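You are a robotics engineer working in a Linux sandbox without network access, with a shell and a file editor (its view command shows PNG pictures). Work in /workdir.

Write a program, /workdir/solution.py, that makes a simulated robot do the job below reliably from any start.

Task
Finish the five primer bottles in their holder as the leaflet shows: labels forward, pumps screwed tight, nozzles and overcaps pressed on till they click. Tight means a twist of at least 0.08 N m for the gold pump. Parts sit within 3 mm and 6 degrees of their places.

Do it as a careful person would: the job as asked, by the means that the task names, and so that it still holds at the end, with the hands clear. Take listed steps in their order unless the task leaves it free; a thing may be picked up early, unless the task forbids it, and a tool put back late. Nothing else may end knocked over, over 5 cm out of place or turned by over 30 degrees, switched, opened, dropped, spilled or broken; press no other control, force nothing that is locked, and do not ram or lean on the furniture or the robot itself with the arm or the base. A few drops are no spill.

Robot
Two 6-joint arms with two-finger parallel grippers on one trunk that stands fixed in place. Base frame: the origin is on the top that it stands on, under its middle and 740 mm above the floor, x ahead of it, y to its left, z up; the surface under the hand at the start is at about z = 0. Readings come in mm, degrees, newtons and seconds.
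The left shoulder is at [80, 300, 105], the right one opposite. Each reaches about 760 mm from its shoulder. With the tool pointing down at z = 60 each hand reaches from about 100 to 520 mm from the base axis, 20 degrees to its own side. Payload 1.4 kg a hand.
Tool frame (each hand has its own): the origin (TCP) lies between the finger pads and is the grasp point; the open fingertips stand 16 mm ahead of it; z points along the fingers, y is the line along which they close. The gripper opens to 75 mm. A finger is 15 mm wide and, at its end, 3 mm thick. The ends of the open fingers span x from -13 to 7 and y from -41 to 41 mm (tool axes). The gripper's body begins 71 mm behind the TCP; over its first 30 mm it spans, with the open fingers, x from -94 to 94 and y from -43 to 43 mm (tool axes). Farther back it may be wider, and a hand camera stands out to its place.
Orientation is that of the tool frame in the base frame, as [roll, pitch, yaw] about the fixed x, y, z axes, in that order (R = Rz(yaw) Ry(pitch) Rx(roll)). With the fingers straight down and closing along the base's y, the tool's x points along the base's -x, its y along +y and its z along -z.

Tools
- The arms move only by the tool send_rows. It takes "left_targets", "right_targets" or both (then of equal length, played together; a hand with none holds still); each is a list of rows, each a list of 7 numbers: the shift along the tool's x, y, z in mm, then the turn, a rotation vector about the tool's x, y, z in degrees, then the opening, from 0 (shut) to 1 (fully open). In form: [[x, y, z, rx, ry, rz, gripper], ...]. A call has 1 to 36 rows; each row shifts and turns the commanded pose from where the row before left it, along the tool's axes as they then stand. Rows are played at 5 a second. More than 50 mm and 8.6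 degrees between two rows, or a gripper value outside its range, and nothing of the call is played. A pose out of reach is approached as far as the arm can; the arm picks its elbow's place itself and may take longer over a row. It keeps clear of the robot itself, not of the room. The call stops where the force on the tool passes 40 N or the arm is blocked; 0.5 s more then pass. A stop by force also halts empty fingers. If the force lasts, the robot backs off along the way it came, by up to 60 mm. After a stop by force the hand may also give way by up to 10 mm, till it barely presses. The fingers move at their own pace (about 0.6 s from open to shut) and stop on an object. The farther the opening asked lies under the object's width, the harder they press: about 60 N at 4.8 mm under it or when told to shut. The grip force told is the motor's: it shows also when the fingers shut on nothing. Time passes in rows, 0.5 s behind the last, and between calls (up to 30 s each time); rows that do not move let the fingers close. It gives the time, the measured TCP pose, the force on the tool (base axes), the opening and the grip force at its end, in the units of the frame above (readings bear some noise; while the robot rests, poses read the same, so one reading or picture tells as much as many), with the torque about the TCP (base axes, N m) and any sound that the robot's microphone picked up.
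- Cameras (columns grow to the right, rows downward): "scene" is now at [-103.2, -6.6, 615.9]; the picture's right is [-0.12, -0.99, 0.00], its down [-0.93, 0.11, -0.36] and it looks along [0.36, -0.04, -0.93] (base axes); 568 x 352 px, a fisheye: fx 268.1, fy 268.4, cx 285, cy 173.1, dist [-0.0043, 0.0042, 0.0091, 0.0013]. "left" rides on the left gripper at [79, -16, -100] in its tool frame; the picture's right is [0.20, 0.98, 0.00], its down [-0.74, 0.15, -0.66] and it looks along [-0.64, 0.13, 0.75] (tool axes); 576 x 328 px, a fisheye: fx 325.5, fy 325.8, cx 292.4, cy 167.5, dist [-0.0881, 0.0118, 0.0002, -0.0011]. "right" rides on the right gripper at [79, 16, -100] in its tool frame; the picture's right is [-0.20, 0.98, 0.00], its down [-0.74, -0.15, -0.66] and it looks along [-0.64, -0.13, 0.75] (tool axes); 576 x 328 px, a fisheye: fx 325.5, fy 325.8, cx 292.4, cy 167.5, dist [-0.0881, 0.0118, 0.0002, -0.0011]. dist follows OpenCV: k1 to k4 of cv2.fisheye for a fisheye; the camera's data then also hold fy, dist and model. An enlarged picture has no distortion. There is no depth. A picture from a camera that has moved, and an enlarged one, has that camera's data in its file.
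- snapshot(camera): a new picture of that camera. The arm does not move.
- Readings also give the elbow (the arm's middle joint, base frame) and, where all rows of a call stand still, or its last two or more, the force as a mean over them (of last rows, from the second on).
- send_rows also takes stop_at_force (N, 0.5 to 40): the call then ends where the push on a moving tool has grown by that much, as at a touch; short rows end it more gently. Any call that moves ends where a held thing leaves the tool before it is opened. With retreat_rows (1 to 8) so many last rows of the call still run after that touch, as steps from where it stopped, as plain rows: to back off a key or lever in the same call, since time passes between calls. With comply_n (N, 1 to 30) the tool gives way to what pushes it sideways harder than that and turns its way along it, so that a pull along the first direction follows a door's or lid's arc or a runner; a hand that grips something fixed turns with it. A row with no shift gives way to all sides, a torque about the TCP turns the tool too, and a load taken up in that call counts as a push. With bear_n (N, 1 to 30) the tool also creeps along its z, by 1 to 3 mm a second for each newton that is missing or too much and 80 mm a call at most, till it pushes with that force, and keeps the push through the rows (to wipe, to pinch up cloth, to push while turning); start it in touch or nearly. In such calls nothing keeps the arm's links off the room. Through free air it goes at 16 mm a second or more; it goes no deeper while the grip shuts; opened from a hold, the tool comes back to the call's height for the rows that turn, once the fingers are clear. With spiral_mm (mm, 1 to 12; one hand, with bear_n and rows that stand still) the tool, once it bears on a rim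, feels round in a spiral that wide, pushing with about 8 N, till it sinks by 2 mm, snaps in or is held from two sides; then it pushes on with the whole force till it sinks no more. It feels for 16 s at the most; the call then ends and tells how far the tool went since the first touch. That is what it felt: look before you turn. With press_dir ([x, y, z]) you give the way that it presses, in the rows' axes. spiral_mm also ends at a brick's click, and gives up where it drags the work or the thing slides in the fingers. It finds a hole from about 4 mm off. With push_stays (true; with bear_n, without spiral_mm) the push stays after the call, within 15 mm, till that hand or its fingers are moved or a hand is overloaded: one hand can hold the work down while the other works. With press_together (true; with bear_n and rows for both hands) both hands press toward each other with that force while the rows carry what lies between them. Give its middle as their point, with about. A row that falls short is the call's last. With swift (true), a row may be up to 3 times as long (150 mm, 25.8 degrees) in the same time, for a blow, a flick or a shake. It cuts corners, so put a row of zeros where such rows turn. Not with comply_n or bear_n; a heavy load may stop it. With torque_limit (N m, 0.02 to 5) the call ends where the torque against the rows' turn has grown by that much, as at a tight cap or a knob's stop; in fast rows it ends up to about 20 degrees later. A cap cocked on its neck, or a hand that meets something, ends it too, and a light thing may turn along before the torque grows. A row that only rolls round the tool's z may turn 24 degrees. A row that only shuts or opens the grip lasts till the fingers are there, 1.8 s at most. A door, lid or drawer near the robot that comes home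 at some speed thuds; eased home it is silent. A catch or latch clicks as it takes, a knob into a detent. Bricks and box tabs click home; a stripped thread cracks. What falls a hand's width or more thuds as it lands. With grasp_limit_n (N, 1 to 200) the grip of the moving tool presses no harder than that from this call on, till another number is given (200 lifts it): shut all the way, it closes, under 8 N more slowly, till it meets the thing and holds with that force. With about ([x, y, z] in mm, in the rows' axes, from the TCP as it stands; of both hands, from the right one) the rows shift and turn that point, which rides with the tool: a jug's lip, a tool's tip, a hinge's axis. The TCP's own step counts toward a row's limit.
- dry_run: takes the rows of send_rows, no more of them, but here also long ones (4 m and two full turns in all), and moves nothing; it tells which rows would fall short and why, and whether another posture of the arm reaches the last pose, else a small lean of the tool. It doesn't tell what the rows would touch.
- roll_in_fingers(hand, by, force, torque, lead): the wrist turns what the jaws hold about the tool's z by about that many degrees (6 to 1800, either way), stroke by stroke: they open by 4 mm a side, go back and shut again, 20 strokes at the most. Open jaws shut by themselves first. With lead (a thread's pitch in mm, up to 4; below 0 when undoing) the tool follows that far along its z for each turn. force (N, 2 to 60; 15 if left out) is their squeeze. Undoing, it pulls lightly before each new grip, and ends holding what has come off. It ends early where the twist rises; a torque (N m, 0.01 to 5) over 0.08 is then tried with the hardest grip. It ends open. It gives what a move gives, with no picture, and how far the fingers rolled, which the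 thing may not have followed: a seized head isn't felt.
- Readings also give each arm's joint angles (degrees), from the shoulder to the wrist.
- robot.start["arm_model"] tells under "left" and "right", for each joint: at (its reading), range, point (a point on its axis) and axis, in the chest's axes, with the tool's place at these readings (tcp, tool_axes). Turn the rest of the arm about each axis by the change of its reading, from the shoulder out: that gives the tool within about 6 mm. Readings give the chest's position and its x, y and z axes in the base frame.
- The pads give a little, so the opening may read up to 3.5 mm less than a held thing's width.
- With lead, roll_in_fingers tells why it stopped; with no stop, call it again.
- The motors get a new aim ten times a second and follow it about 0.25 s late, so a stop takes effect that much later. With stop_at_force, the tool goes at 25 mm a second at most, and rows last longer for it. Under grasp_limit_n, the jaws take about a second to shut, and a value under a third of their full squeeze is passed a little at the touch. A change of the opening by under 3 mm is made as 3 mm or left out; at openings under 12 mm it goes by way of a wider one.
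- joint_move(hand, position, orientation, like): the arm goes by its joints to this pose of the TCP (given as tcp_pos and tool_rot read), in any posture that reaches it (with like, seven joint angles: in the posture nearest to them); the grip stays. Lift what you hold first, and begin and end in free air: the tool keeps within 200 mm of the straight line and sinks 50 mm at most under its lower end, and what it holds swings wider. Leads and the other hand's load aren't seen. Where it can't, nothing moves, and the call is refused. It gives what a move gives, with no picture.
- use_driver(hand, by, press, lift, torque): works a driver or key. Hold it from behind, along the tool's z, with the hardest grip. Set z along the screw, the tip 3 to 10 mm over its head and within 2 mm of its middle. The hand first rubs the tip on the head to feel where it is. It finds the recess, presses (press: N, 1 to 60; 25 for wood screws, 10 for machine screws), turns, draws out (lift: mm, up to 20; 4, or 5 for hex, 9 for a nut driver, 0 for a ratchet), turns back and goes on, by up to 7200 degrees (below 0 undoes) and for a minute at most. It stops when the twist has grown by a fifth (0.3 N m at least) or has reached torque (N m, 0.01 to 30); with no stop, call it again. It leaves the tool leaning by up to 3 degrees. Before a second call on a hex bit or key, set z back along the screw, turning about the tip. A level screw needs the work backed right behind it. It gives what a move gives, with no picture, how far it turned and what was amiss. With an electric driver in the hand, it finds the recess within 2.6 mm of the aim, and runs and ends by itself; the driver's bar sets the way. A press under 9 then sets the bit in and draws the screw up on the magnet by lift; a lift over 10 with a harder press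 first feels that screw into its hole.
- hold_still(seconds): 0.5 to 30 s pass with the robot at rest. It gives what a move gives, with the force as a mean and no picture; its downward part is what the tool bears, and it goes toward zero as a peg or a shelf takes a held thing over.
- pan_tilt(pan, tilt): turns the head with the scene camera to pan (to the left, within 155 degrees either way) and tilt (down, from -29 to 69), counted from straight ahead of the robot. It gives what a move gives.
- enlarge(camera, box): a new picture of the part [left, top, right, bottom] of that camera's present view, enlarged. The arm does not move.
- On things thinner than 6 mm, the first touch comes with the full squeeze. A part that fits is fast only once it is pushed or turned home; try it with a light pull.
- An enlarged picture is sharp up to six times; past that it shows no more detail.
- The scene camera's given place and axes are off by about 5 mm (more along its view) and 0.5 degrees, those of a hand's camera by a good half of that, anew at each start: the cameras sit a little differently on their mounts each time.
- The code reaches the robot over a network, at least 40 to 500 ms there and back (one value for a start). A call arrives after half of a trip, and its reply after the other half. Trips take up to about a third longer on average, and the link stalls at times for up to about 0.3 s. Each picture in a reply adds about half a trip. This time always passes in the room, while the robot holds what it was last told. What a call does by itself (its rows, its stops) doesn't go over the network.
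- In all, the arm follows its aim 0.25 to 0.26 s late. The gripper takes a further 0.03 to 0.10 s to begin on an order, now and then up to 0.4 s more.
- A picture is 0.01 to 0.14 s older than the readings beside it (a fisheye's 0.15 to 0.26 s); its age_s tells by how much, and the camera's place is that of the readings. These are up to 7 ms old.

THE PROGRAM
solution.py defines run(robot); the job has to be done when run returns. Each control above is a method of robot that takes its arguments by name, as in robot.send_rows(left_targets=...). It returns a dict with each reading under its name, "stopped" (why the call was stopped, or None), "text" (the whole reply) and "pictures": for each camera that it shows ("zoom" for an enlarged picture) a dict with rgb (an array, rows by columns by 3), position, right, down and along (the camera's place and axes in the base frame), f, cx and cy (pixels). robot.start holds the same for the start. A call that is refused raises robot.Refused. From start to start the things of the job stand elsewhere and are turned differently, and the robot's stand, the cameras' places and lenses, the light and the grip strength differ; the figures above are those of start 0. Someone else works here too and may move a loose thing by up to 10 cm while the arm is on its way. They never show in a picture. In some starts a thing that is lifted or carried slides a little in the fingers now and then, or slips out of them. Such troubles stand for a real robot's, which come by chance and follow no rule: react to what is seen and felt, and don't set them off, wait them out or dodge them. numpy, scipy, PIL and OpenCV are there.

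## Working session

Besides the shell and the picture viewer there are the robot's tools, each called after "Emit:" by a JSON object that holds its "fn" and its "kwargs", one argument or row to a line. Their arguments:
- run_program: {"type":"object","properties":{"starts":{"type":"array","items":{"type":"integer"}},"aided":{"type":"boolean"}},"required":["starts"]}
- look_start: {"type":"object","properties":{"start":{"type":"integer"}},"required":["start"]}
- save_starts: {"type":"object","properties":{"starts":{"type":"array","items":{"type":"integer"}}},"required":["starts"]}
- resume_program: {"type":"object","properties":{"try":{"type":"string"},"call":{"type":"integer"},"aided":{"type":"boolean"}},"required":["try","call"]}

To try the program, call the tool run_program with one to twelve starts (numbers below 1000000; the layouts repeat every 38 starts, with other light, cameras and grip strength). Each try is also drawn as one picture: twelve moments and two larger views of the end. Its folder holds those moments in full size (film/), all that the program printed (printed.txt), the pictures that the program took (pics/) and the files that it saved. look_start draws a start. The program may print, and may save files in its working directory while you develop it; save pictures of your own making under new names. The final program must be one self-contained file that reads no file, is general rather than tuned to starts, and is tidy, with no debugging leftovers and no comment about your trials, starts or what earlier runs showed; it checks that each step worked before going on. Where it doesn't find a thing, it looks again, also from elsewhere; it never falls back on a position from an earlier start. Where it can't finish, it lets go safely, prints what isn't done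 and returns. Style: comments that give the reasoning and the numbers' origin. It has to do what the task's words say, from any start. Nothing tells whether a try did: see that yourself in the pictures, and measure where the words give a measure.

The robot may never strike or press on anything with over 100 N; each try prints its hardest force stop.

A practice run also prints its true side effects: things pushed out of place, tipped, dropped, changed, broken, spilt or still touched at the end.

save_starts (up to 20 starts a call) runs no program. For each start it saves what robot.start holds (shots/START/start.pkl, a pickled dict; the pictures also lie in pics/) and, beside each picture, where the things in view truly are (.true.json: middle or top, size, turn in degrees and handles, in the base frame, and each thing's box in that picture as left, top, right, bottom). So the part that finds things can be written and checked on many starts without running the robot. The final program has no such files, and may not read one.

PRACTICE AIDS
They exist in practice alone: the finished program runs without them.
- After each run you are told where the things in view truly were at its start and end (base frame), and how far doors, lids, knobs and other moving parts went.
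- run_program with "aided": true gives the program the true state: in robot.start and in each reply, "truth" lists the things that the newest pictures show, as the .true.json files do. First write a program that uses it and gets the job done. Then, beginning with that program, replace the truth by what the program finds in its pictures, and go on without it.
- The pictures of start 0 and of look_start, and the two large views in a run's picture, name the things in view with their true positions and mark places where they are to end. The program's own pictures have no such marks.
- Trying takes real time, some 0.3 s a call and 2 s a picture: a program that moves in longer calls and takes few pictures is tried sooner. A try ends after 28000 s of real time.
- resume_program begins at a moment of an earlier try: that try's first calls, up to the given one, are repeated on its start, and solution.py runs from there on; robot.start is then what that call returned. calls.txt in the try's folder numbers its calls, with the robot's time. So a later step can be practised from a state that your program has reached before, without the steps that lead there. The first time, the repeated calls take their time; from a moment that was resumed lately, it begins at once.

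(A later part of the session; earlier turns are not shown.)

View /workdir/pics/a.png

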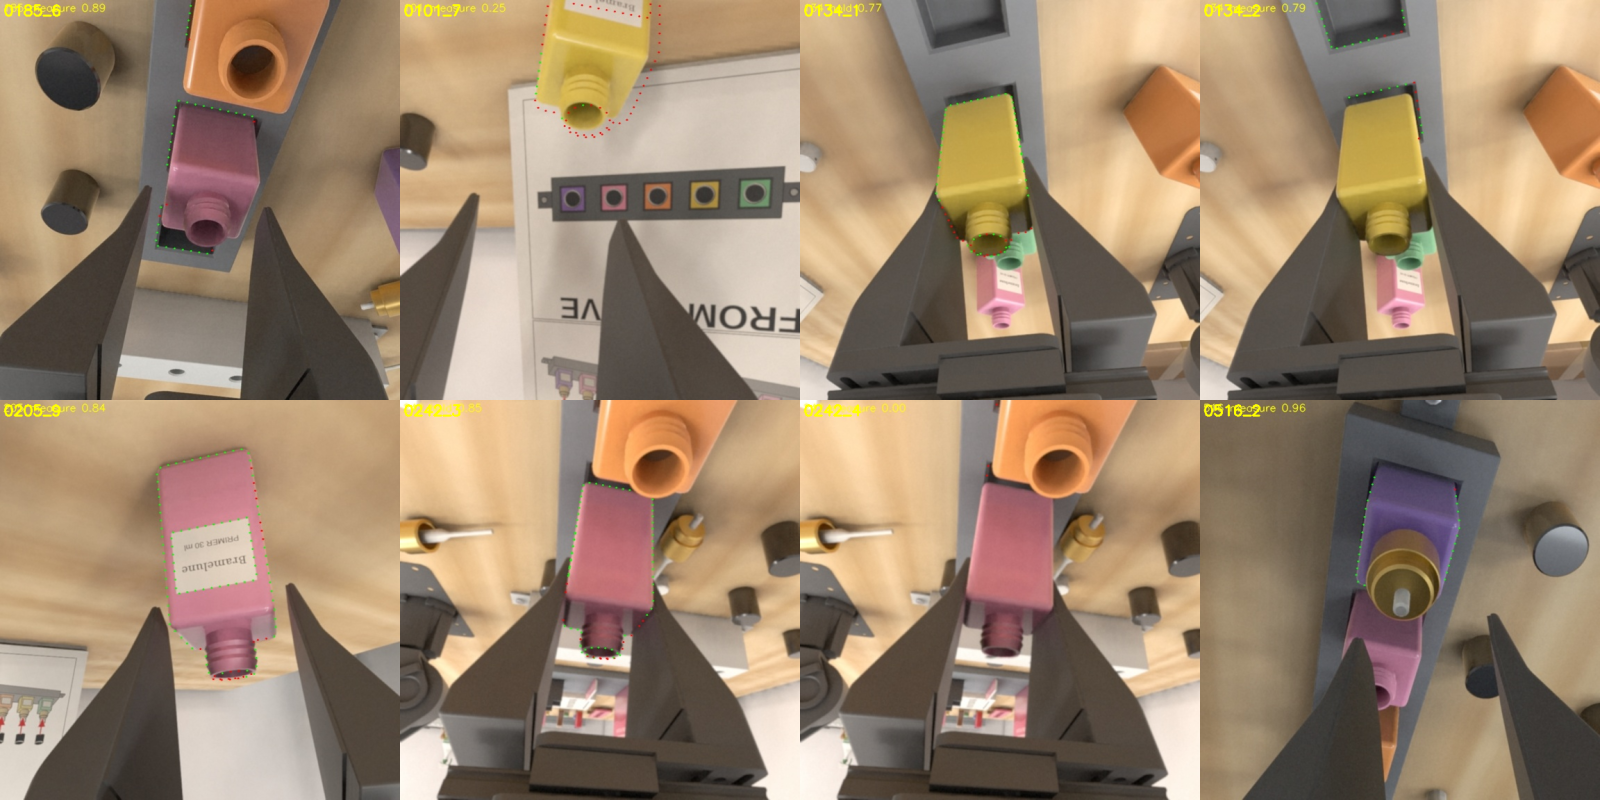

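```bash
cd /workdir; ls; ls dev dev/src; wc -l dev/src/*.py
```

```text
dev
pics
runs
shots
solution.py
start0
dev:
__pycache__
build.py
bundle.py
cal0.pkl
cal0.py
cal1.py
cal2.py
cal3.py
cal4.py
cal5.py
core.py
dbg.py
exp_cal.py
exp_measure.py
groups.pkl
harness.py
layouts.pkl
lg.py
lib0.py
mklay.py
mont.py
o.txt
o1.txt
o2.txt
old.py
plansim.py
replay.py
runner.py
src
src_ctx3
sub.py
t1.py
t10.py
t11.py
t12.py
t13.py
t14.py
t15.py
t16.py
t2.py
t20.py
t21.py
t22.py
t23.py
t24.py
t25.py
t3.py
t30.py
t31.py
t4.py
t5.py
t6.py
t7.py
t8.py
t9.py

dev/src:
p0_head.py
p1_geometry.py
p2_vision.py
p3_kinematics.py
p4_robot.py
p5_motion.py
p6_calibration.py
p7_survey.py
p8_grasps.py
p9_handling.py
pa_job.py
   18 dev/src/p0_head.py
  212 dev/src/p1_geometry.py
  289 dev/src/p2_vision.py
  129 dev/src/p3_kinematics.py
  183 dev/src/p4_robot.py
  172 dev/src/p5_motion.py
  169 dev/src/p6_calibration.py
  255 dev/src/p7_survey.py
  151 dev/src/p8_grasps.py
  302 dev/src/p9_handling.py
  181 dev/src/pa_job.py
 2061 total
```

```bash
cd /workdir/dev; cat src/p0_head.py src/p1_geometry.py
```

```text
"""Finish five primer bottles in their holder: bottles, pumps, nozzles, overcaps.

Lengths are in mm, angles in degrees, forces in N. Poses are 4 x 4 matrices in the base frame.
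"""
import collections
import itertools

import cv2
import numpy as np
from scipy.optimize import least_squares
from scipy.spatial import ConvexHull
from scipy.spatial.transform import Rotation



def trace(*what):  # DEV
    if HOOK: HOOK[0](*what)  # DEV
HOOK = []  # DEV

# ======================================================================================
# Rigid motions
# ======================================================================================

inv = np.linalg.inv
norm = np.linalg.norm
UP = np.array([0.0, 0.0, 1.0])


def shift(x=0.0, y=0.0, z=0.0):
    T = np.eye(4)
    T[:3, 3] = x, y, z
    return T


def turn(axis, degrees):
    """Rotation about 'x', 'y' or 'z'; an array of angles gives a stack of poses."""
    a = np.radians(degrees)
    i, j = {"x": (1, 2), "y": (2, 0), "z": (0, 1)}[axis]
    T = np.tile(np.eye(4), np.shape(a) + (1, 1))
    T[..., i, i] = T[..., j, j] = np.cos(a)
    T[..., j, i] = np.sin(a)
    T[..., i, j] = -np.sin(a)
    return T


def apply(T, points):
    return np.asarray(points, float) @ np.swapaxes(T[..., :3, :3], -1, -2) + (
        T[:3, 3] if T.ndim == 2 else T[..., None, :3, 3])


def step(twist):
    """The pose given by a shift and a rotation vector."""
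    T = shift(*twist[:3])
    T[:3, :3] = Rotation.from_rotvec(twist[3:], degrees=True).as_matrix()
    return T


def twist_of(T):
    return np.r_[T[:3, 3], Rotation.from_matrix(T[:3, :3]).as_rotvec(degrees=True)]


def moved(T, twist, pivot):
    """T turned about the point pivot and then shifted, both along the base's axes."""
    return shift(*pivot) @ step(twist) @ shift(*-np.asarray(pivot)) @ T


def motion_between(A, B, pivot):
    """The twist with which moved(A, twist, pivot) is B."""
    return twist_of(shift(*-np.asarray(pivot)) @ B @ inv(A) @ shift(*pivot))


def unit(v):
    return v / norm(v, axis=-1, keepdims=True)


def heading(v):
    return np.degrees(np.arctan2(v[1], v[0]))


def angle_between(a, b):
    return np.degrees(np.arccos(np.clip(unit(a) @ unit(b), -1, 1)))


def around(point, radius):
    return point + radius * np.vstack([np.eye(3), -np.eye(3)])


def aligned(T, direction, pivot):
    """T turned the shortest way about pivot till its z axis has that direction."""
    axis = np.cross(T[:3, 2], direction)
    axis *= angle_between(T[:3, 2], direction) / max(norm(axis), 1e-9)
    return moved(T, np.r_[0, 0, 0, axis], pivot)


# ======================================================================================
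# Shapes: every thing is a few convex pieces, used both to find it and to keep clear of it
# ======================================================================================

class Piece:
    """A convex solid, or (solid=False) a flat mark on one, of one colour."""

    def __init__(self, corners, colour, solid=True, round_=False, traced=True):
        self.corners = np.array(corners, float)
        self.colour, self.solid, self.round, self.traced = colour, solid, round_, traced
        low, high = self.corners.min(0), self.corners.max(0)
        self.middle, self.half = (low + high) / 2, (high - low) / 2
        self.radius = norm(self.corners - self.middle, axis=1).max()
        if solid:
            coarse = self.corners[::2] if round_ else self.corners
            self.planes = np.unique(ConvexHull(coarse).equations.round(5), axis=0)

    def raised(self, height):
        return Piece(self.corners + height * UP, self.colour, self.solid, self.round, self.traced)

    def distance(self, points):
        """Signed distance of points from the piece."""
        d = abs(points - self.middle)
        if self.round:
            d = np.stack([np.hypot(d[..., 0], d[..., 1]) - self.half[0], d[..., 2] - self.half[2]], -1)
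        elif len(self.planes) <= 12:
            return (points @ self.planes[:, :3].T + self.planes[:, 3]).max(-1)
        else:
            d = d - self.half
        return norm(np.maximum(d, 0), axis=-1) + np.minimum(d.max(-1), 0)

    def entry(self, eye, rays):
        """How far along each ray from eye the piece begins; infinite where it is missed."""
        result = np.full(len(rays), np.inf)
        to_middle = self.middle - eye
        near = (rays @ to_middle) ** 2 > to_middle @ to_middle - self.radius ** 2
        if near.any():
            slope = rays[near] @ self.planes[:, :3].T + 1e-12
            t = -(self.planes[:, :3] @ eye + self.planes[:, 3]) / slope
            enter = np.where(slope < 0, t, -np.inf).max(1)
            leave = np.where(slope > 0, t, np.inf).min(1)
            result[near] = np.where((enter < leave) & (enter > 0), enter, np.inf)
        return result


def ring(radius, z, x=0.0, y=0.0, n=40):
    a = np.arange(n) * 2 * np.pi / n
    return np.stack([x + radius * np.cos(a), y + radius * np.sin(a), np.full(n, z)], 1)


def lathe(profile, colour, x=0.0, y=0.0, **options):
    """A solid of revolution through the (radius, z) points of profile."""
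    return Piece(np.vstack([ring(r, z, x, y) for r, z in profile]), colour, round_=True, **options)


def disc(radius, z, colour, x=0.0, y=0.0):
    return Piece(ring(radius, z, x, y), colour, solid=False)


def box(xs, ys, zs, colour, **options):
    flat = min(len(xs), len(ys), len(zs)) == 1
    return Piece(list(itertools.product(xs, ys, zs)), colour, solid=not flat, **options)


def rounded_square(half, corner, z):
    arc = ring(corner, z, n=16)
    signs = np.repeat([(1, 1), (-1, 1), (-1, -1), (1, -1)], 5, axis=0)
    order = np.concatenate([np.arange(4 * k, 4 * k + 5) % 16 for k in range(4)])
    return arc[order] + np.c_[signs * (half - corner), np.zeros(20)]


# The sizes below were measured in enlarged pictures. A part's frame lies in the middle of
# its lower end, with z along its axis; a bottle has the same label toward +x and -x.
COLOURS = ("green", "yellow", "orange", "pink", "purple")  # the leaflet's order, left to right
PITCH, HOLDER_TOP, POCKET_FLOOR = 60.0, 25.35, 6.0


def bottle_shape(colour):
    body = [rounded_square(*row) for row in ((16.4, 2.8, 0), (17, 3.3, 0.8), (17, 3.3, 59.2), (16.3, 2.8, 60.3))]
    return [Piece(np.vstack(body + [ring(8, 62, n=20)]), colour),
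            lathe([(8, 62), (8.7, 66), (8.7, 72.5), (7.7, 75.8)], colour),
            disc(6.7, 75.8, "dark")] + [box((x,), (-13.1, 13.1), (27.7, 50.1), "light") for x in (-17, 17)]


SHAPES = {colour: bottle_shape(colour) for colour in COLOURS}
SHAPES["pump"] = [
    lathe([(12, 52.3), (12.5, 52.8), (12.5, 68.8), (12.1, 69.2)], "gold"),  # collar
    lathe([(10.2, 69.2), (10.2, 75.3), (9.6, 75.9)], "gold"),               # the step that takes the overcap
    lathe([(2.5, 75.9), (2.5, 85.4), (1.9, 86)], "white"),                  # stem
    lathe([(1.8, 34.2), (4.6, 41.4), (4.6, 52.3)], "white"),                # pump body
    lathe([(1.8, 0), (1.8, 34.2)], "white")]                                # dip tube
SHAPES["nozzle"] = [lathe([(7.95, 0), (7.95, 13), (6.9, 14)], "white")]
SHAPES["overcap"] = [lathe([(12.7, 0), (12.7, 29.3), (12.1, 30)], "dark")]
SHAPES["holder"] = [box((-31.8, 31.8), (-151.85, 151.85), (0, HOLDER_TOP), "slate"),
                    box((-12, 12), (-176, 176), (0, 7), "slate", traced=False)] + [
    box((-17.55, 17.55), (y - 17.55, y + 17.55), (HOLDER_TOP - 1.27,), "dark") for y in PITCH * np.arange(-2, 3)]
SHAPES["rack"] = [box((-120.1, 120.1), (-20, 20), (0, 58.1), "white"),
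                  box((-144, 144), (-12, 12), (0, 7), "white", traced=False)] + [
    disc(5.74, 58.1, "dark", x=x) for x in 48.0 * np.arange(-2, 3)]


class Thing:
    """Something in the room: its kind, its pose and the pieces that it is made of."""

    def __init__(self, kind, pose, pieces=None):
        self.kind, self.pose = kind, pose
        self.pieces = SHAPES[kind] if pieces is None else pieces
        corners = np.vstack([piece.corners for piece in self.pieces])
        self.local_middle = (corners.min(0) + corners.max(0)) / 2
        self.radius = norm(corners - self.local_middle, axis=1).max()

    @property
    def middle(self):
        return apply(self.pose, self.local_middle)

    @property
    def axis(self):
        return self.pose[:3, 2]

    def point(self, height):
        """The point of its axis at that height over its lower end."""
        return apply(self.pose, (0, 0, height))

    def corners(self):
        return apply(self.pose, np.vstack([piece.corners for piece in self.pieces]))

    def distance(self, points):
        local = apply(inv(self.pose), points)
        return np.min([piece.distance(local) for piece in self.pieces if piece.solid], axis=0)

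    def at(self, pose):
        """A copy of it in another pose."""
        other = object.__new__(Thing)
        other.__dict__.update(self.__dict__, pose=pose)
        return other
```

```bash
cd /workdir/dev; cat src/p2_vision.py src/p3_kinematics.py
```

```text
# ======================================================================================
# Vision: colours, and fitting a thing's outline to the edges in a picture
# ======================================================================================

# Colours are judged against the bench's wood, which cancels each camera's cast and gain.
# Each is a stretch in the plane (ln red/green, ln blue/green), counted from neutral grey,
# with its width and its range of ln(green / wood's green).
GREY_IN_WOOD = (-0.19, 0.30)
PALETTE = {
    "wood": ((0.15, -0.24), (0.26, -0.40), 0.035, (-0.75, 0.40)),
    "green": ((-0.25, -0.22), (-0.80, -0.45), 0.10, (-1.2, 0.8)),
    "yellow": ((0.09, -0.62), (0.19, -1.60), 0.045, (-0.9, 0.9)),
    "orange": ((0.42, -0.50), (0.85, -1.20), 0.06, (-1.4, 0.5)),
    "pink": ((0.30, 0.05), (0.80, 0.35), 0.08, (-1.4, 0.6)),
    "purple": ((0.18, 0.35), (0.45, 0.95), 0.08, (-1.6, 0.4)),
    "gold": ((0.19, -0.58), (0.52, -1.25), 0.05, (-1.3, 0.9)),
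    "white": ((0.00, 0.02), (0.06, -0.11), 0.04, (-0.30, 1.0)),
    "slate": ((-0.07, 0.12), (0.02, -0.04), 0.04, (-1.25, -0.20)),
    "black": ((-0.06, 0.12), (0.28, -0.42), 0.08, (-2.6, -1.00)),
}
GRID_LOW, GRID_STEP, GRID_SIZE = np.array([-1.0, -1.8, -2.4]), np.array([0.02, 0.03, 0.08]), (100, 100, 44)


def colour_tables():
    """For each colour, the chance that a pixel of given chroma and brightness has it."""
    a, b, v = (low + gap * np.arange(n) for low, gap, n in zip(GRID_LOW, GRID_STEP, GRID_SIZE))
    chroma = np.stack(np.meshgrid(a, b, indexing="ij"), -1)
    fit = {}
    for name, (start, end, width, (dimmest, brightest)) in PALETTE.items():
        along = np.subtract(end, start)
        share = np.clip((chroma - start) @ along / (along @ along), 0, 1)
        off = norm(chroma - start - share[..., None] * along, axis=-1) / width
        out = np.maximum(0, np.maximum(dimmest - v, v - brightest)) / 0.1
        fit[name] = (1 + (off[..., None] ** 2 + out ** 2) / 6) ** -4  # a bell with long tails
    total = sum(fit.values()) + 0.004
    return {name: (value / total).astype(np.float32).ravel() for name, value in fit.items()}


COLOUR_TABLES = colour_tables()


def sample(image, points):
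    """Bilinear samples of an image at an array of (column, row) points."""
    flat = points.reshape(-1, points.shape[-2], 2).astype(np.float32)
    values = cv2.remap(image, flat[..., 0], flat[..., 1], cv2.INTER_LINEAR, borderMode=cv2.BORDER_REPLICATE)
    return values.reshape(points.shape[:-1] + image.shape[2:])


def camera_pose(picture):
    T = shift(*picture["position"])
    axes = np.array([picture["right"], picture["down"], picture["along"]]).T
    T[:3, :3] = Rotation.from_matrix(axes).as_matrix()
    return T


def fisheye_pixels(lens, points):
    """Where points, given in the camera's axes, lie in its whole picture."""
    off = np.hypot(points[..., :1], points[..., 1:2]) + 1e-9
    angle = np.minimum(np.arctan2(off, points[..., 2:]), 1.5)
    bent = angle * (1 + sum(k * angle ** (2 * n + 2) for n, k in enumerate(lens["dist"])))
    return points[..., :2] / off * bent * (lens["f"], lens["fy"]) + (lens["cx"], lens["cy"])


def wood_colour(picture):
    """The bench's colour in a whole picture: the commonest hue among the brownish pixels."""
    rgb = cv2.blur(picture["rgb"].astype(np.float32), (5, 5)).reshape(-1, 3) + 4
    chroma = np.log(rgb[:, ::2] / rgb[:, 1:2])
    brown = (chroma[:, 0] > 0.08) & (chroma[:, 1] < -0.15) & (rgb[:, 1] > 40)
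    typical = brown & (norm(chroma - np.median(chroma[brown], 0), axis=1) < 0.08)
    return np.median(rgb[typical], 0) - 4


class View:
    """An enlarged picture (these have no distortion) and its camera's pose."""

    def __init__(self, picture, pose, wood, robot_parts=()):
        self.rgb = cv2.GaussianBlur(picture["rgb"].astype(np.float32), (0, 0), 0.6)
        self.size = np.array(self.rgb.shape[1::-1])
        self.f, self.centre = picture["f"], np.array([picture["cx"], picture["cy"]])
        self.pose, self.wood, self.robot_parts = pose, wood, list(robot_parts)
        self.maps = {}
        # The exposure changes from picture to picture, so take the wood's brightness from this one.
        log = np.log((self.rgb[::6, ::6].reshape(-1, 3) + 4) / (wood + 4))
        wooden = (norm(log[:, ::2] - log[:, 1:2], axis=1) < 0.09) & (log[:, 1] > -0.7)
        if wooden.mean() > 0.08:
            self.wood = (wood + 4) * np.exp(np.median(log[wooden, 1])) - 4

    @property
    def eye(self):
        return self.pose[:3, 3]

    def depth(self, points):
        return (points - self.eye) @ self.pose[:3, 2]

    def project(self, points):
        local = (points - self.eye) @ self.pose[:3, :3]
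        return self.f * local[..., :2] / np.maximum(local[..., 2:], 1.0) + self.centre

    def rays(self, pixels):
        flat = (np.asarray(pixels, float) - self.centre) / self.f
        return unit(np.concatenate([flat, np.ones_like(flat[..., :1])], -1) @ self.pose[:3, :3].T)

    def on_level(self, pixels, z):
        rays = self.rays(pixels)
        return self.eye + rays * (z - self.eye[2]) / np.minimum(rays[..., 2:], -1e-3)

    def scale(self, point):
        """Pixels per mm at that point."""
        return self.f / max(self.depth(point), 1.0)

    def shows(self, pixels, border=4):
        return ((pixels > border) & (pixels < self.size - 1 - border)).all(-1)

    def likeness(self, colour):
        """A map that rises by about 1 from outside to inside a piece of that colour."""
        if "index" not in self.maps:
            log = np.log((self.rgb + 4) / (self.wood + 4).astype(np.float32))
            coords = (log[..., 0] - log[..., 1] - GREY_IN_WOOD[0],
                      log[..., 2] - log[..., 1] - GREY_IN_WOOD[1], log[..., 1])
            cells = [np.clip((c - low) / gap + 0.5, 0, n - 1).astype(np.int32)
                     for c, low, gap, n in zip(coords, GRID_LOW, GRID_STEP, GRID_SIZE)]
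            self.maps["index"] = np.ravel_multi_index(cells, GRID_SIZE)
            self.maps["dark"] = -3.5 * log.mean(2)  # merely darker than what lies round it
            self.maps["light"] = -self.maps["dark"]
        if colour not in self.maps:
            self.maps[colour] = COLOUR_TABLES[colour][self.maps["index"]]
        return self.maps[colour]


def first_hits(eye, rays, things):
    """For each piece of things that some ray meets: the piece and the rays' distances to it."""
    for thing in things:
        to_middle = thing.middle - eye
        if ((rays @ to_middle) ** 2 > to_middle @ to_middle - thing.radius ** 2).any():
            local_eye, local_rays = apply(inv(thing.pose), eye), rays @ thing.pose[:3, :3]
            for piece in thing.pieces:
                if piece.solid:
                    yield thing, piece, piece.entry(local_eye, local_rays)


class Outline:
    """Points along the visible edges of a thing's pieces, with outward normals in the picture."""

    def __init__(self, view, thing, others, count=160, free=False):
        hulls = []
        for piece in thing.pieces:
            if piece.traced and view.depth(apply(thing.pose, piece.corners)).min() > 15:
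                pixels = view.project(apply(thing.pose, piece.corners))
                order = cv2.convexHull(pixels.astype(np.float32), returnPoints=False)[:, 0]
                order = np.r_[order, order[0]]
                hulls.append((piece, piece.corners[order], pixels[order]))
        length = sum(norm(np.diff(pixels, axis=0), axis=1).sum() for _, _, pixels in hulls)
        spacing = np.clip(length / count, 2.0, 12.0)
        points, normals, owners = [np.zeros((0, 3))], [np.zeros((0, 2))], []
        for piece, corners, pixels in hulls:
            sides = np.diff(pixels, axis=0) + 1e-9
            run = np.r_[0, np.cumsum(norm(sides, axis=1))]
            at = np.arange(min(spacing, run[-1]) / 2, run[-1], spacing)
            side = np.searchsorted(run, at) - 1
            share = ((at - run[side]) / (run[side + 1] - run[side]))[:, None]
            points.append(corners[side] * (1 - share) + corners[side + 1] * share)
            normals.append(unit(sides[side])[:, ::-1] * (1, -1))
            owners += [piece] * len(at)
        points, normals, owners = apply(thing.pose, np.vstack(points)), np.vstack(normals), np.array(owners)
        keep = view.shows(view.project(points)) | free
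        self.total = len(points)
        points, normals, owners = points[keep], normals[keep], owners[keep]

        # An edge is of no use where something stands before it, or has its colour behind it.
        colours = np.array([piece.colour for piece in owners], dtype="U8")
        slack = np.array([0.8 if piece.solid else 3.0 for piece in owners])
        nearest, alike = np.full(len(points), np.inf), np.zeros(len(points), bool)
        around = [thing] + [other for other in others if other is not thing] + view.robot_parts * (not free)
        for other, piece, reach in first_hits(view.eye, unit(points - view.eye), around):
            if other is thing:
                reach[owners == piece] = np.inf
            closer = reach < nearest
            nearest[closer] = reach[closer]
            alike[closer] = colours[closer] == piece.colour
        visible = nearest > norm(points - view.eye, axis=1) - slack
        keep = visible & ~alike
        self.points, self.normals, self.colours = points[keep], normals[keep], colours[keep]
        self.owners, self.pixels = owners[keep], view.project(points[keep])
        self.view = view
        self.gap = max(2.0, 0.9 * view.scale(thing.middle))  # glossy rims mirror the bench; judge past them

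    def likeness(self, pixels):
        """Each point's own colour map, read at pixels (one row of them for each point)."""
        values = np.zeros(pixels.shape[:-1], np.float32)
        for colour in set(self.colours):
            mine = self.colours == colour
            values[mine] = sample(self.view.likeness(colour), pixels[mine])
        return values

    def contrast(self, offsets, gap):
        """How much more the inside than the outside has the right colour, offsets away."""
        at = self.pixels[:, None] + offsets
        across = gap * self.normals[:, None]
        return np.clip(self.likeness(at - across) - self.likeness(at + across), -0.3, 1.0)

    def edges(self, reach):
        """The likeliest edge along each normal: its offset in pixels and its worth from 0 to 1."""
        offsets = np.arange(-reach - 1.5, reach + 1.6, 0.5)
        line = offsets[None, :, None] * self.normals[:, None]
        tangents = (self.normals[:, ::-1] * (1, -1))[:, None]
        profile = sum(sample(self.view.rgb, self.pixels[:, None] + line + k * tangents) for k in (-1.2, 0, 1.2))
        slope = norm(profile[:, 4:] - profile[:, :-4], axis=2)
        relative = slope / (profile[:, 2:-2].mean(2) + 60)
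        offsets = offsets[2:-2]
        contrast = np.maximum(self.contrast(line[:, 2:-2], self.gap), 0)
        peak = np.zeros(slope.shape, bool)
        peak[:, 1:-1] = (slope[:, 1:-1] >= slope[:, :-2]) & (slope[:, 1:-1] > slope[:, 2:])
        worth = peak * np.minimum(relative / 0.12, 1) * (0.12 + 0.88 * contrast)
        best = np.clip((worth * np.sqrt(relative) * np.exp(-(offsets / reach) ** 2)).argmax(1), 1, len(offsets) - 2)
        rows = np.arange(len(best))
        before, top, after = (slope[rows, best + k] for k in (-1, 0, 1))
        between = np.clip(0.5 * (before - after) / np.minimum(before - 2 * top + after, -1e-9), -0.5, 0.5)
        return offsets[best] + 0.5 * between, worth[rows, best]


def best_shift(view, thing, others, reach):
    """Slide the outline over the picture by up to reach pixels; gives (score, shift in pixels)."""
    outline = Outline(view, thing, others, count=90)
    if len(outline.pixels) < 12:
        return 0.0, np.zeros(2)
    best = np.zeros(2)
    while True:
        gap = max(reach / 7, 1.0)
        ticks = np.arange(-reach, reach + 0.01, gap)
        offsets = best + np.stack(np.meshgrid(ticks, ticks), -1).reshape(-1, 2)
        scores = outline.contrast(offsets[None], max(gap * 0.8, outline.gap * 0.8)).sum(0)
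        best = offsets[scores.argmax()]
        if gap <= 1.5:
            # A half hidden thing has to match better than a free one to score as much.
            return scores.max() / (0.7 * len(outline.pixels) + 0.3 * outline.total), best
        reach = gap * 1.5


class Fit:
    """A thing's pose as fitted to views, starting from a pose that is known to within spread.

    spread holds six standard deviations: shifts along and turns about axes (a 3 x 3 matrix
    of columns), through the point pivot. Afterwards score is the share of the visible
    outline that lies on edges, and seen the share of the whole outline that was visible.
    """

    def __init__(self, views, thing, others, spread, reach=6.0, axes=np.eye(3), pivot=None, start=None):
        pivot = thing.middle if pivot is None else pivot
        frame = np.kron(np.eye(2), axes)
        prior = frame @ np.diag(1 / np.square(spread)) @ frame.T
        self.pose, self.pivot = thing.pose if start is None else start, pivot
        self.score = self.seen = 0.0
        self.information = np.zeros((6, 6))
        for pixels in np.r_[np.geomspace(max(reach, 2.0), 2.0, 4), 2.0]:
            current = thing.at(self.pose)
            found = [self._measure(view, current, [o for o in others if o is not thing], pixels) for view in views]
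            found = [each for each in found if each]
            if not found:
                self.score = self.seen = 0.0
                return
            slopes, offsets, worth, noise, seen = (np.concatenate(column) for column in zip(*found))
            so_far, change = motion_between(thing.pose, self.pose, pivot), np.zeros(6)
            for width in (pixels, pixels / 2, pixels / 3):
                miss = offsets - slopes @ change
                weight = worth / noise ** 2 / (1 + (miss / width) ** 2) ** 2
                self.information = slopes.T @ (slopes * weight[:, None])
                change = np.linalg.solve(self.information + prior, slopes.T @ (weight * offsets) - prior @ so_far)
            self.pose = moved(self.pose, change, pivot)
            tolerance = 1.0 + noise.min() / 3
            self.score = np.mean(np.minimum(worth / 0.5, 1) * (abs(offsets - slopes @ change) < tolerance))
            self.seen = seen.max()
        self.covariance = inv(self.information + prior)

    def _measure(self, view, thing, others, reach):
        outline = Outline(view, thing, others, count=220)
        count = len(outline.pixels)
        if count < 10:
            return None
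        offsets, worth = outline.edges(reach)
        flat = (outline.pixels - view.centre) / view.f
        in_camera = np.c_[outline.normals, -(outline.normals * flat).sum(1)]
        along = in_camera @ view.pose[:3, :3].T * (view.f / view.depth(outline.points))[:, None]
        slopes = np.c_[along, np.radians(np.cross(outline.points - self.pivot, along))]
        # Neighbouring edge points err alike, so together they count as about 25 independent
        # ones, each good to 0.4 px or to the 0.1 mm that the shapes are known to.
        noise = np.hypot(0.4, 0.1 * view.scale(thing.middle)) * np.sqrt(max(count / 25, 1))
        return slopes, offsets, worth, np.full(count, noise), [count / outline.total]



# ======================================================================================
# The arms: kinematics and bodies
# ======================================================================================

# Link lengths and ranges are those of robot.start["arm_model"], less its fixed third entry.
# side is +1 for the left arm and -1 for its mirror image. All functions take stacks, too.
LIMITS = np.array([[-148, 173], [-88, 118], [2, 175], [-88, 88], [2, 178], [-118, 118]], float)
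UPPER_ARM, FOREARM, WRIST, TCP = 264.0, (-60.0, 0.0, 245.0), 74.0, (44.0, 0.0, 166.3)
FULL_OPENING = 75.0


def arm_base(side):
    return np.array([60.0, 300.0 * side, 0.0])


def link_poses(side, q):
    """The frames of shoulder, upper arm, forearm, wrist, hand motor and hand; each lies on its joint."""
    q = np.moveaxis(np.asarray(q, float), -1, 0)
    shoulder = shift(*arm_base(side)) @ turn("z", -side * q[0])
    upper = shoulder @ shift(20, 0, 105) @ turn("y", q[1])
    fore = upper @ shift(z=UPPER_ARM) @ turn("y", q[2])
    wrist = fore @ shift(*FOREARM) @ turn("y", q[3])
    motor = wrist @ shift(z=WRIST) @ turn("x", -side * (q[4] - 90))
    return shoulder, upper, fore, wrist, motor, motor @ turn("z", -side * q[5])


def forward(side, q):
    return link_poses(side, q)[-1] @ shift(*TCP)


def inverse(side, T):
    """The joint angles (elbow up) for a pose of the tool; not a number where it is too far."""
    R = T[..., :3, :3]
    x, y, z = np.moveaxis(T[..., :3, 3] - R @ TCP - arm_base(side), -1, 0)
    swing = np.degrees(np.arctan2(y, x))
    M = turn("z", -swing)[..., :3, :3] @ R
    pitch = (np.arctan2(M[..., 0, 2], M[..., 2, 2]) + np.pi / 4) % (2 * np.pi) - np.pi / 4
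    out, high = np.hypot(x, y) - 20 - WRIST * np.sin(pitch), z - 105 - WRIST * np.cos(pitch)
    fore = norm(FOREARM)
    cosine = (out ** 2 + high ** 2 - UPPER_ARM ** 2 - fore ** 2) / (2 * UPPER_ARM * fore)
    bend = np.arccos(np.where(abs(cosine) <= 1, cosine, np.nan))
    lift = np.arctan2(out, high) - np.arctan2(fore * np.sin(bend), UPPER_ARM + fore * np.cos(bend))
    elbow = bend + np.arctan2(-FOREARM[0], FOREARM[2])
    sideways = np.pi / 2 + side * np.arcsin(np.clip(M[..., 1, 2], -1, 1))
    roll = -side * np.arctan2(M[..., 1, 0], M[..., 1, 1])
    return np.degrees(np.stack([-side * np.radians(swing), lift, elbow, pitch - lift - elbow, sideways, roll], -1))


def joint_room(q):
    """How many degrees the tightest joint has left; the elbow counts as straight at 25."""
    room = np.minimum(q - LIMITS[:, 0] - (0, 0, 23, 0, 10, 0), LIMITS[:, 1] - (0, 0, 0, 0, 10, 0) - q).min(-1)
    return np.nan_to_num(room, nan=-90.0)


def hand_pose(point, yaw, lean):
    """Fingers down at point, then tipped by lean toward the heading yaw; the camera is behind them."""
    T = turn("z", yaw) @ turn("y", 180 - np.asarray(lean, float))
    T[..., :3, 3] = point
    return T


def gravity_torques(side, q):
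    """The links' weight on each joint, in N m; rough masses do, as the flex is fitted anyway."""
    frames = link_poses(side, q)
    masses = ((1, (0, 0, 132), 1.4), (2, (-30, 0, 122), 1.0), (3, (0, 0, 37), 0.45),
              (4, (0, 0, 0), 0.35), (5, (9, 0, 71), 0.7))
    axes = ((2, -side), (1, 1), (1, 1), (1, 1), (0, -side), (2, -side))
    torques = np.zeros(6)
    for link, centre, mass in masses:
        for joint, (axis, sign) in enumerate(axes[:link + 1]):
            x, y, _ = apply(frames[link], centre) - frames[joint][:3, 3]
            torques[joint] += sign * 9.81e-3 * mass * (frames[joint][:2, axis] @ (-y, x))
    return torques


# A finger as measured with the hands' cameras: z, its back edge's x, and how far its inner
# and its outer face lie from the opening's edge.
FINGER = np.array([(16, -6.6, 0, 2.2), (15.2, -7.6, 0, 3.0), (-10.8, -28.4, 0.73, 7.55),
                   (-38, -53.6, 2.6, 18.4), (-60, -95, 3, 27)])
FINGER_FRONT = 6.55


def finger_pieces(opening, spare=0.0):
    """Both fingers in the tool's frame, tips first, with so much to spare all round."""
    pieces = []
    for rows, sign in itertools.product((FINGER[:3], FINGER[2:4], FINGER[3:]), (1, -1)):
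        corners = [(x, sign * (opening / 2 + y), z + spare) for z, back, inner, outer in rows for x, y in (
            (FINGER_FRONT + spare, inner - spare), (FINGER_FRONT + spare, outer + spare),
            (back - spare, inner - spare), (back - spare, inner + 1 + spare))]
        pieces.append(Piece(corners, "robot" if spare else "dark", traced=len(pieces) < 4))
    return pieces


def hand_pieces(opening):
    """The hand in the tool's frame, for telling what it hides."""
    half = max(48, opening / 2 + 32)
    return finger_pieces(opening, 0.5) + [box((-97, 8), (-half, half), (-102, -61), "robot"),
                                          box((-78, -10), (-34, 34), (-200, -100), "robot")]


CAMERA_PIECES = {side: [box((-10, 90), (-25, 25), (-132, -104), "robot"),
                        box((68, 108), (-18 * side - 20, -18 * side + 20), (-131, -91), "robot")]
                 for side in (1, -1)}
LINK_PIECES = ([lathe([(52, 0), (52, 150)], "robot", x=10)],
               [box((-48, 48), (-42, 42), (-30, 310), "robot")],
               [Piece([(x + dx, y, z) for x, z in ((-20, -30), (-60, 60), (-60, 280))
                       for dx in (-42, 42) for y in (-45, 45)], "robot")],
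               [box((-42, 42), (-45, 45), (-35, 110), "robot")])


def hand_balls(side, opening):
    """The hand in the tool's frame as balls (x, y, z, radius), for keeping it clear of things."""
    balls = []
    for z in (14.5, 11, 6, 0, -6, -13, -21, -30, -40, -52):
        back, thick = (np.interp(-z, -FINGER[:, 0], FINGER[:, k]) for k in (1, 3))
        for x in np.linspace(back + thick / 2, FINGER_FRONT - thick / 2, 5):
            balls += [(x, sign * (opening + thick) / 2, z, thick / 2) for sign in (1, -1)]
    half = max(48, opening / 2 + 32) - 16
    balls += [(x, y, -81, 21) for x in np.linspace(-80, -8, 5) for y in np.linspace(-half, half, 6)]
    balls += [(-44, 0, z, 34) for z in (-110, -135, -160)]
    balls += [(x, -side * x / 5, -118, 14) for x in (0, 20, 40, 60)] + [(88, -18 * side, -111, 22)]
    return np.array(balls)


LINK_BALLS = {1: np.array([(0, 0, z, 45) for z in np.linspace(110, 264, 5)]),
              2: np.array([(-60, 0, z, 42) for z in np.linspace(50, 245, 6)]),
              3: np.array([(0, 0, 37, 42), (0, 0, 74, 45)])}
```

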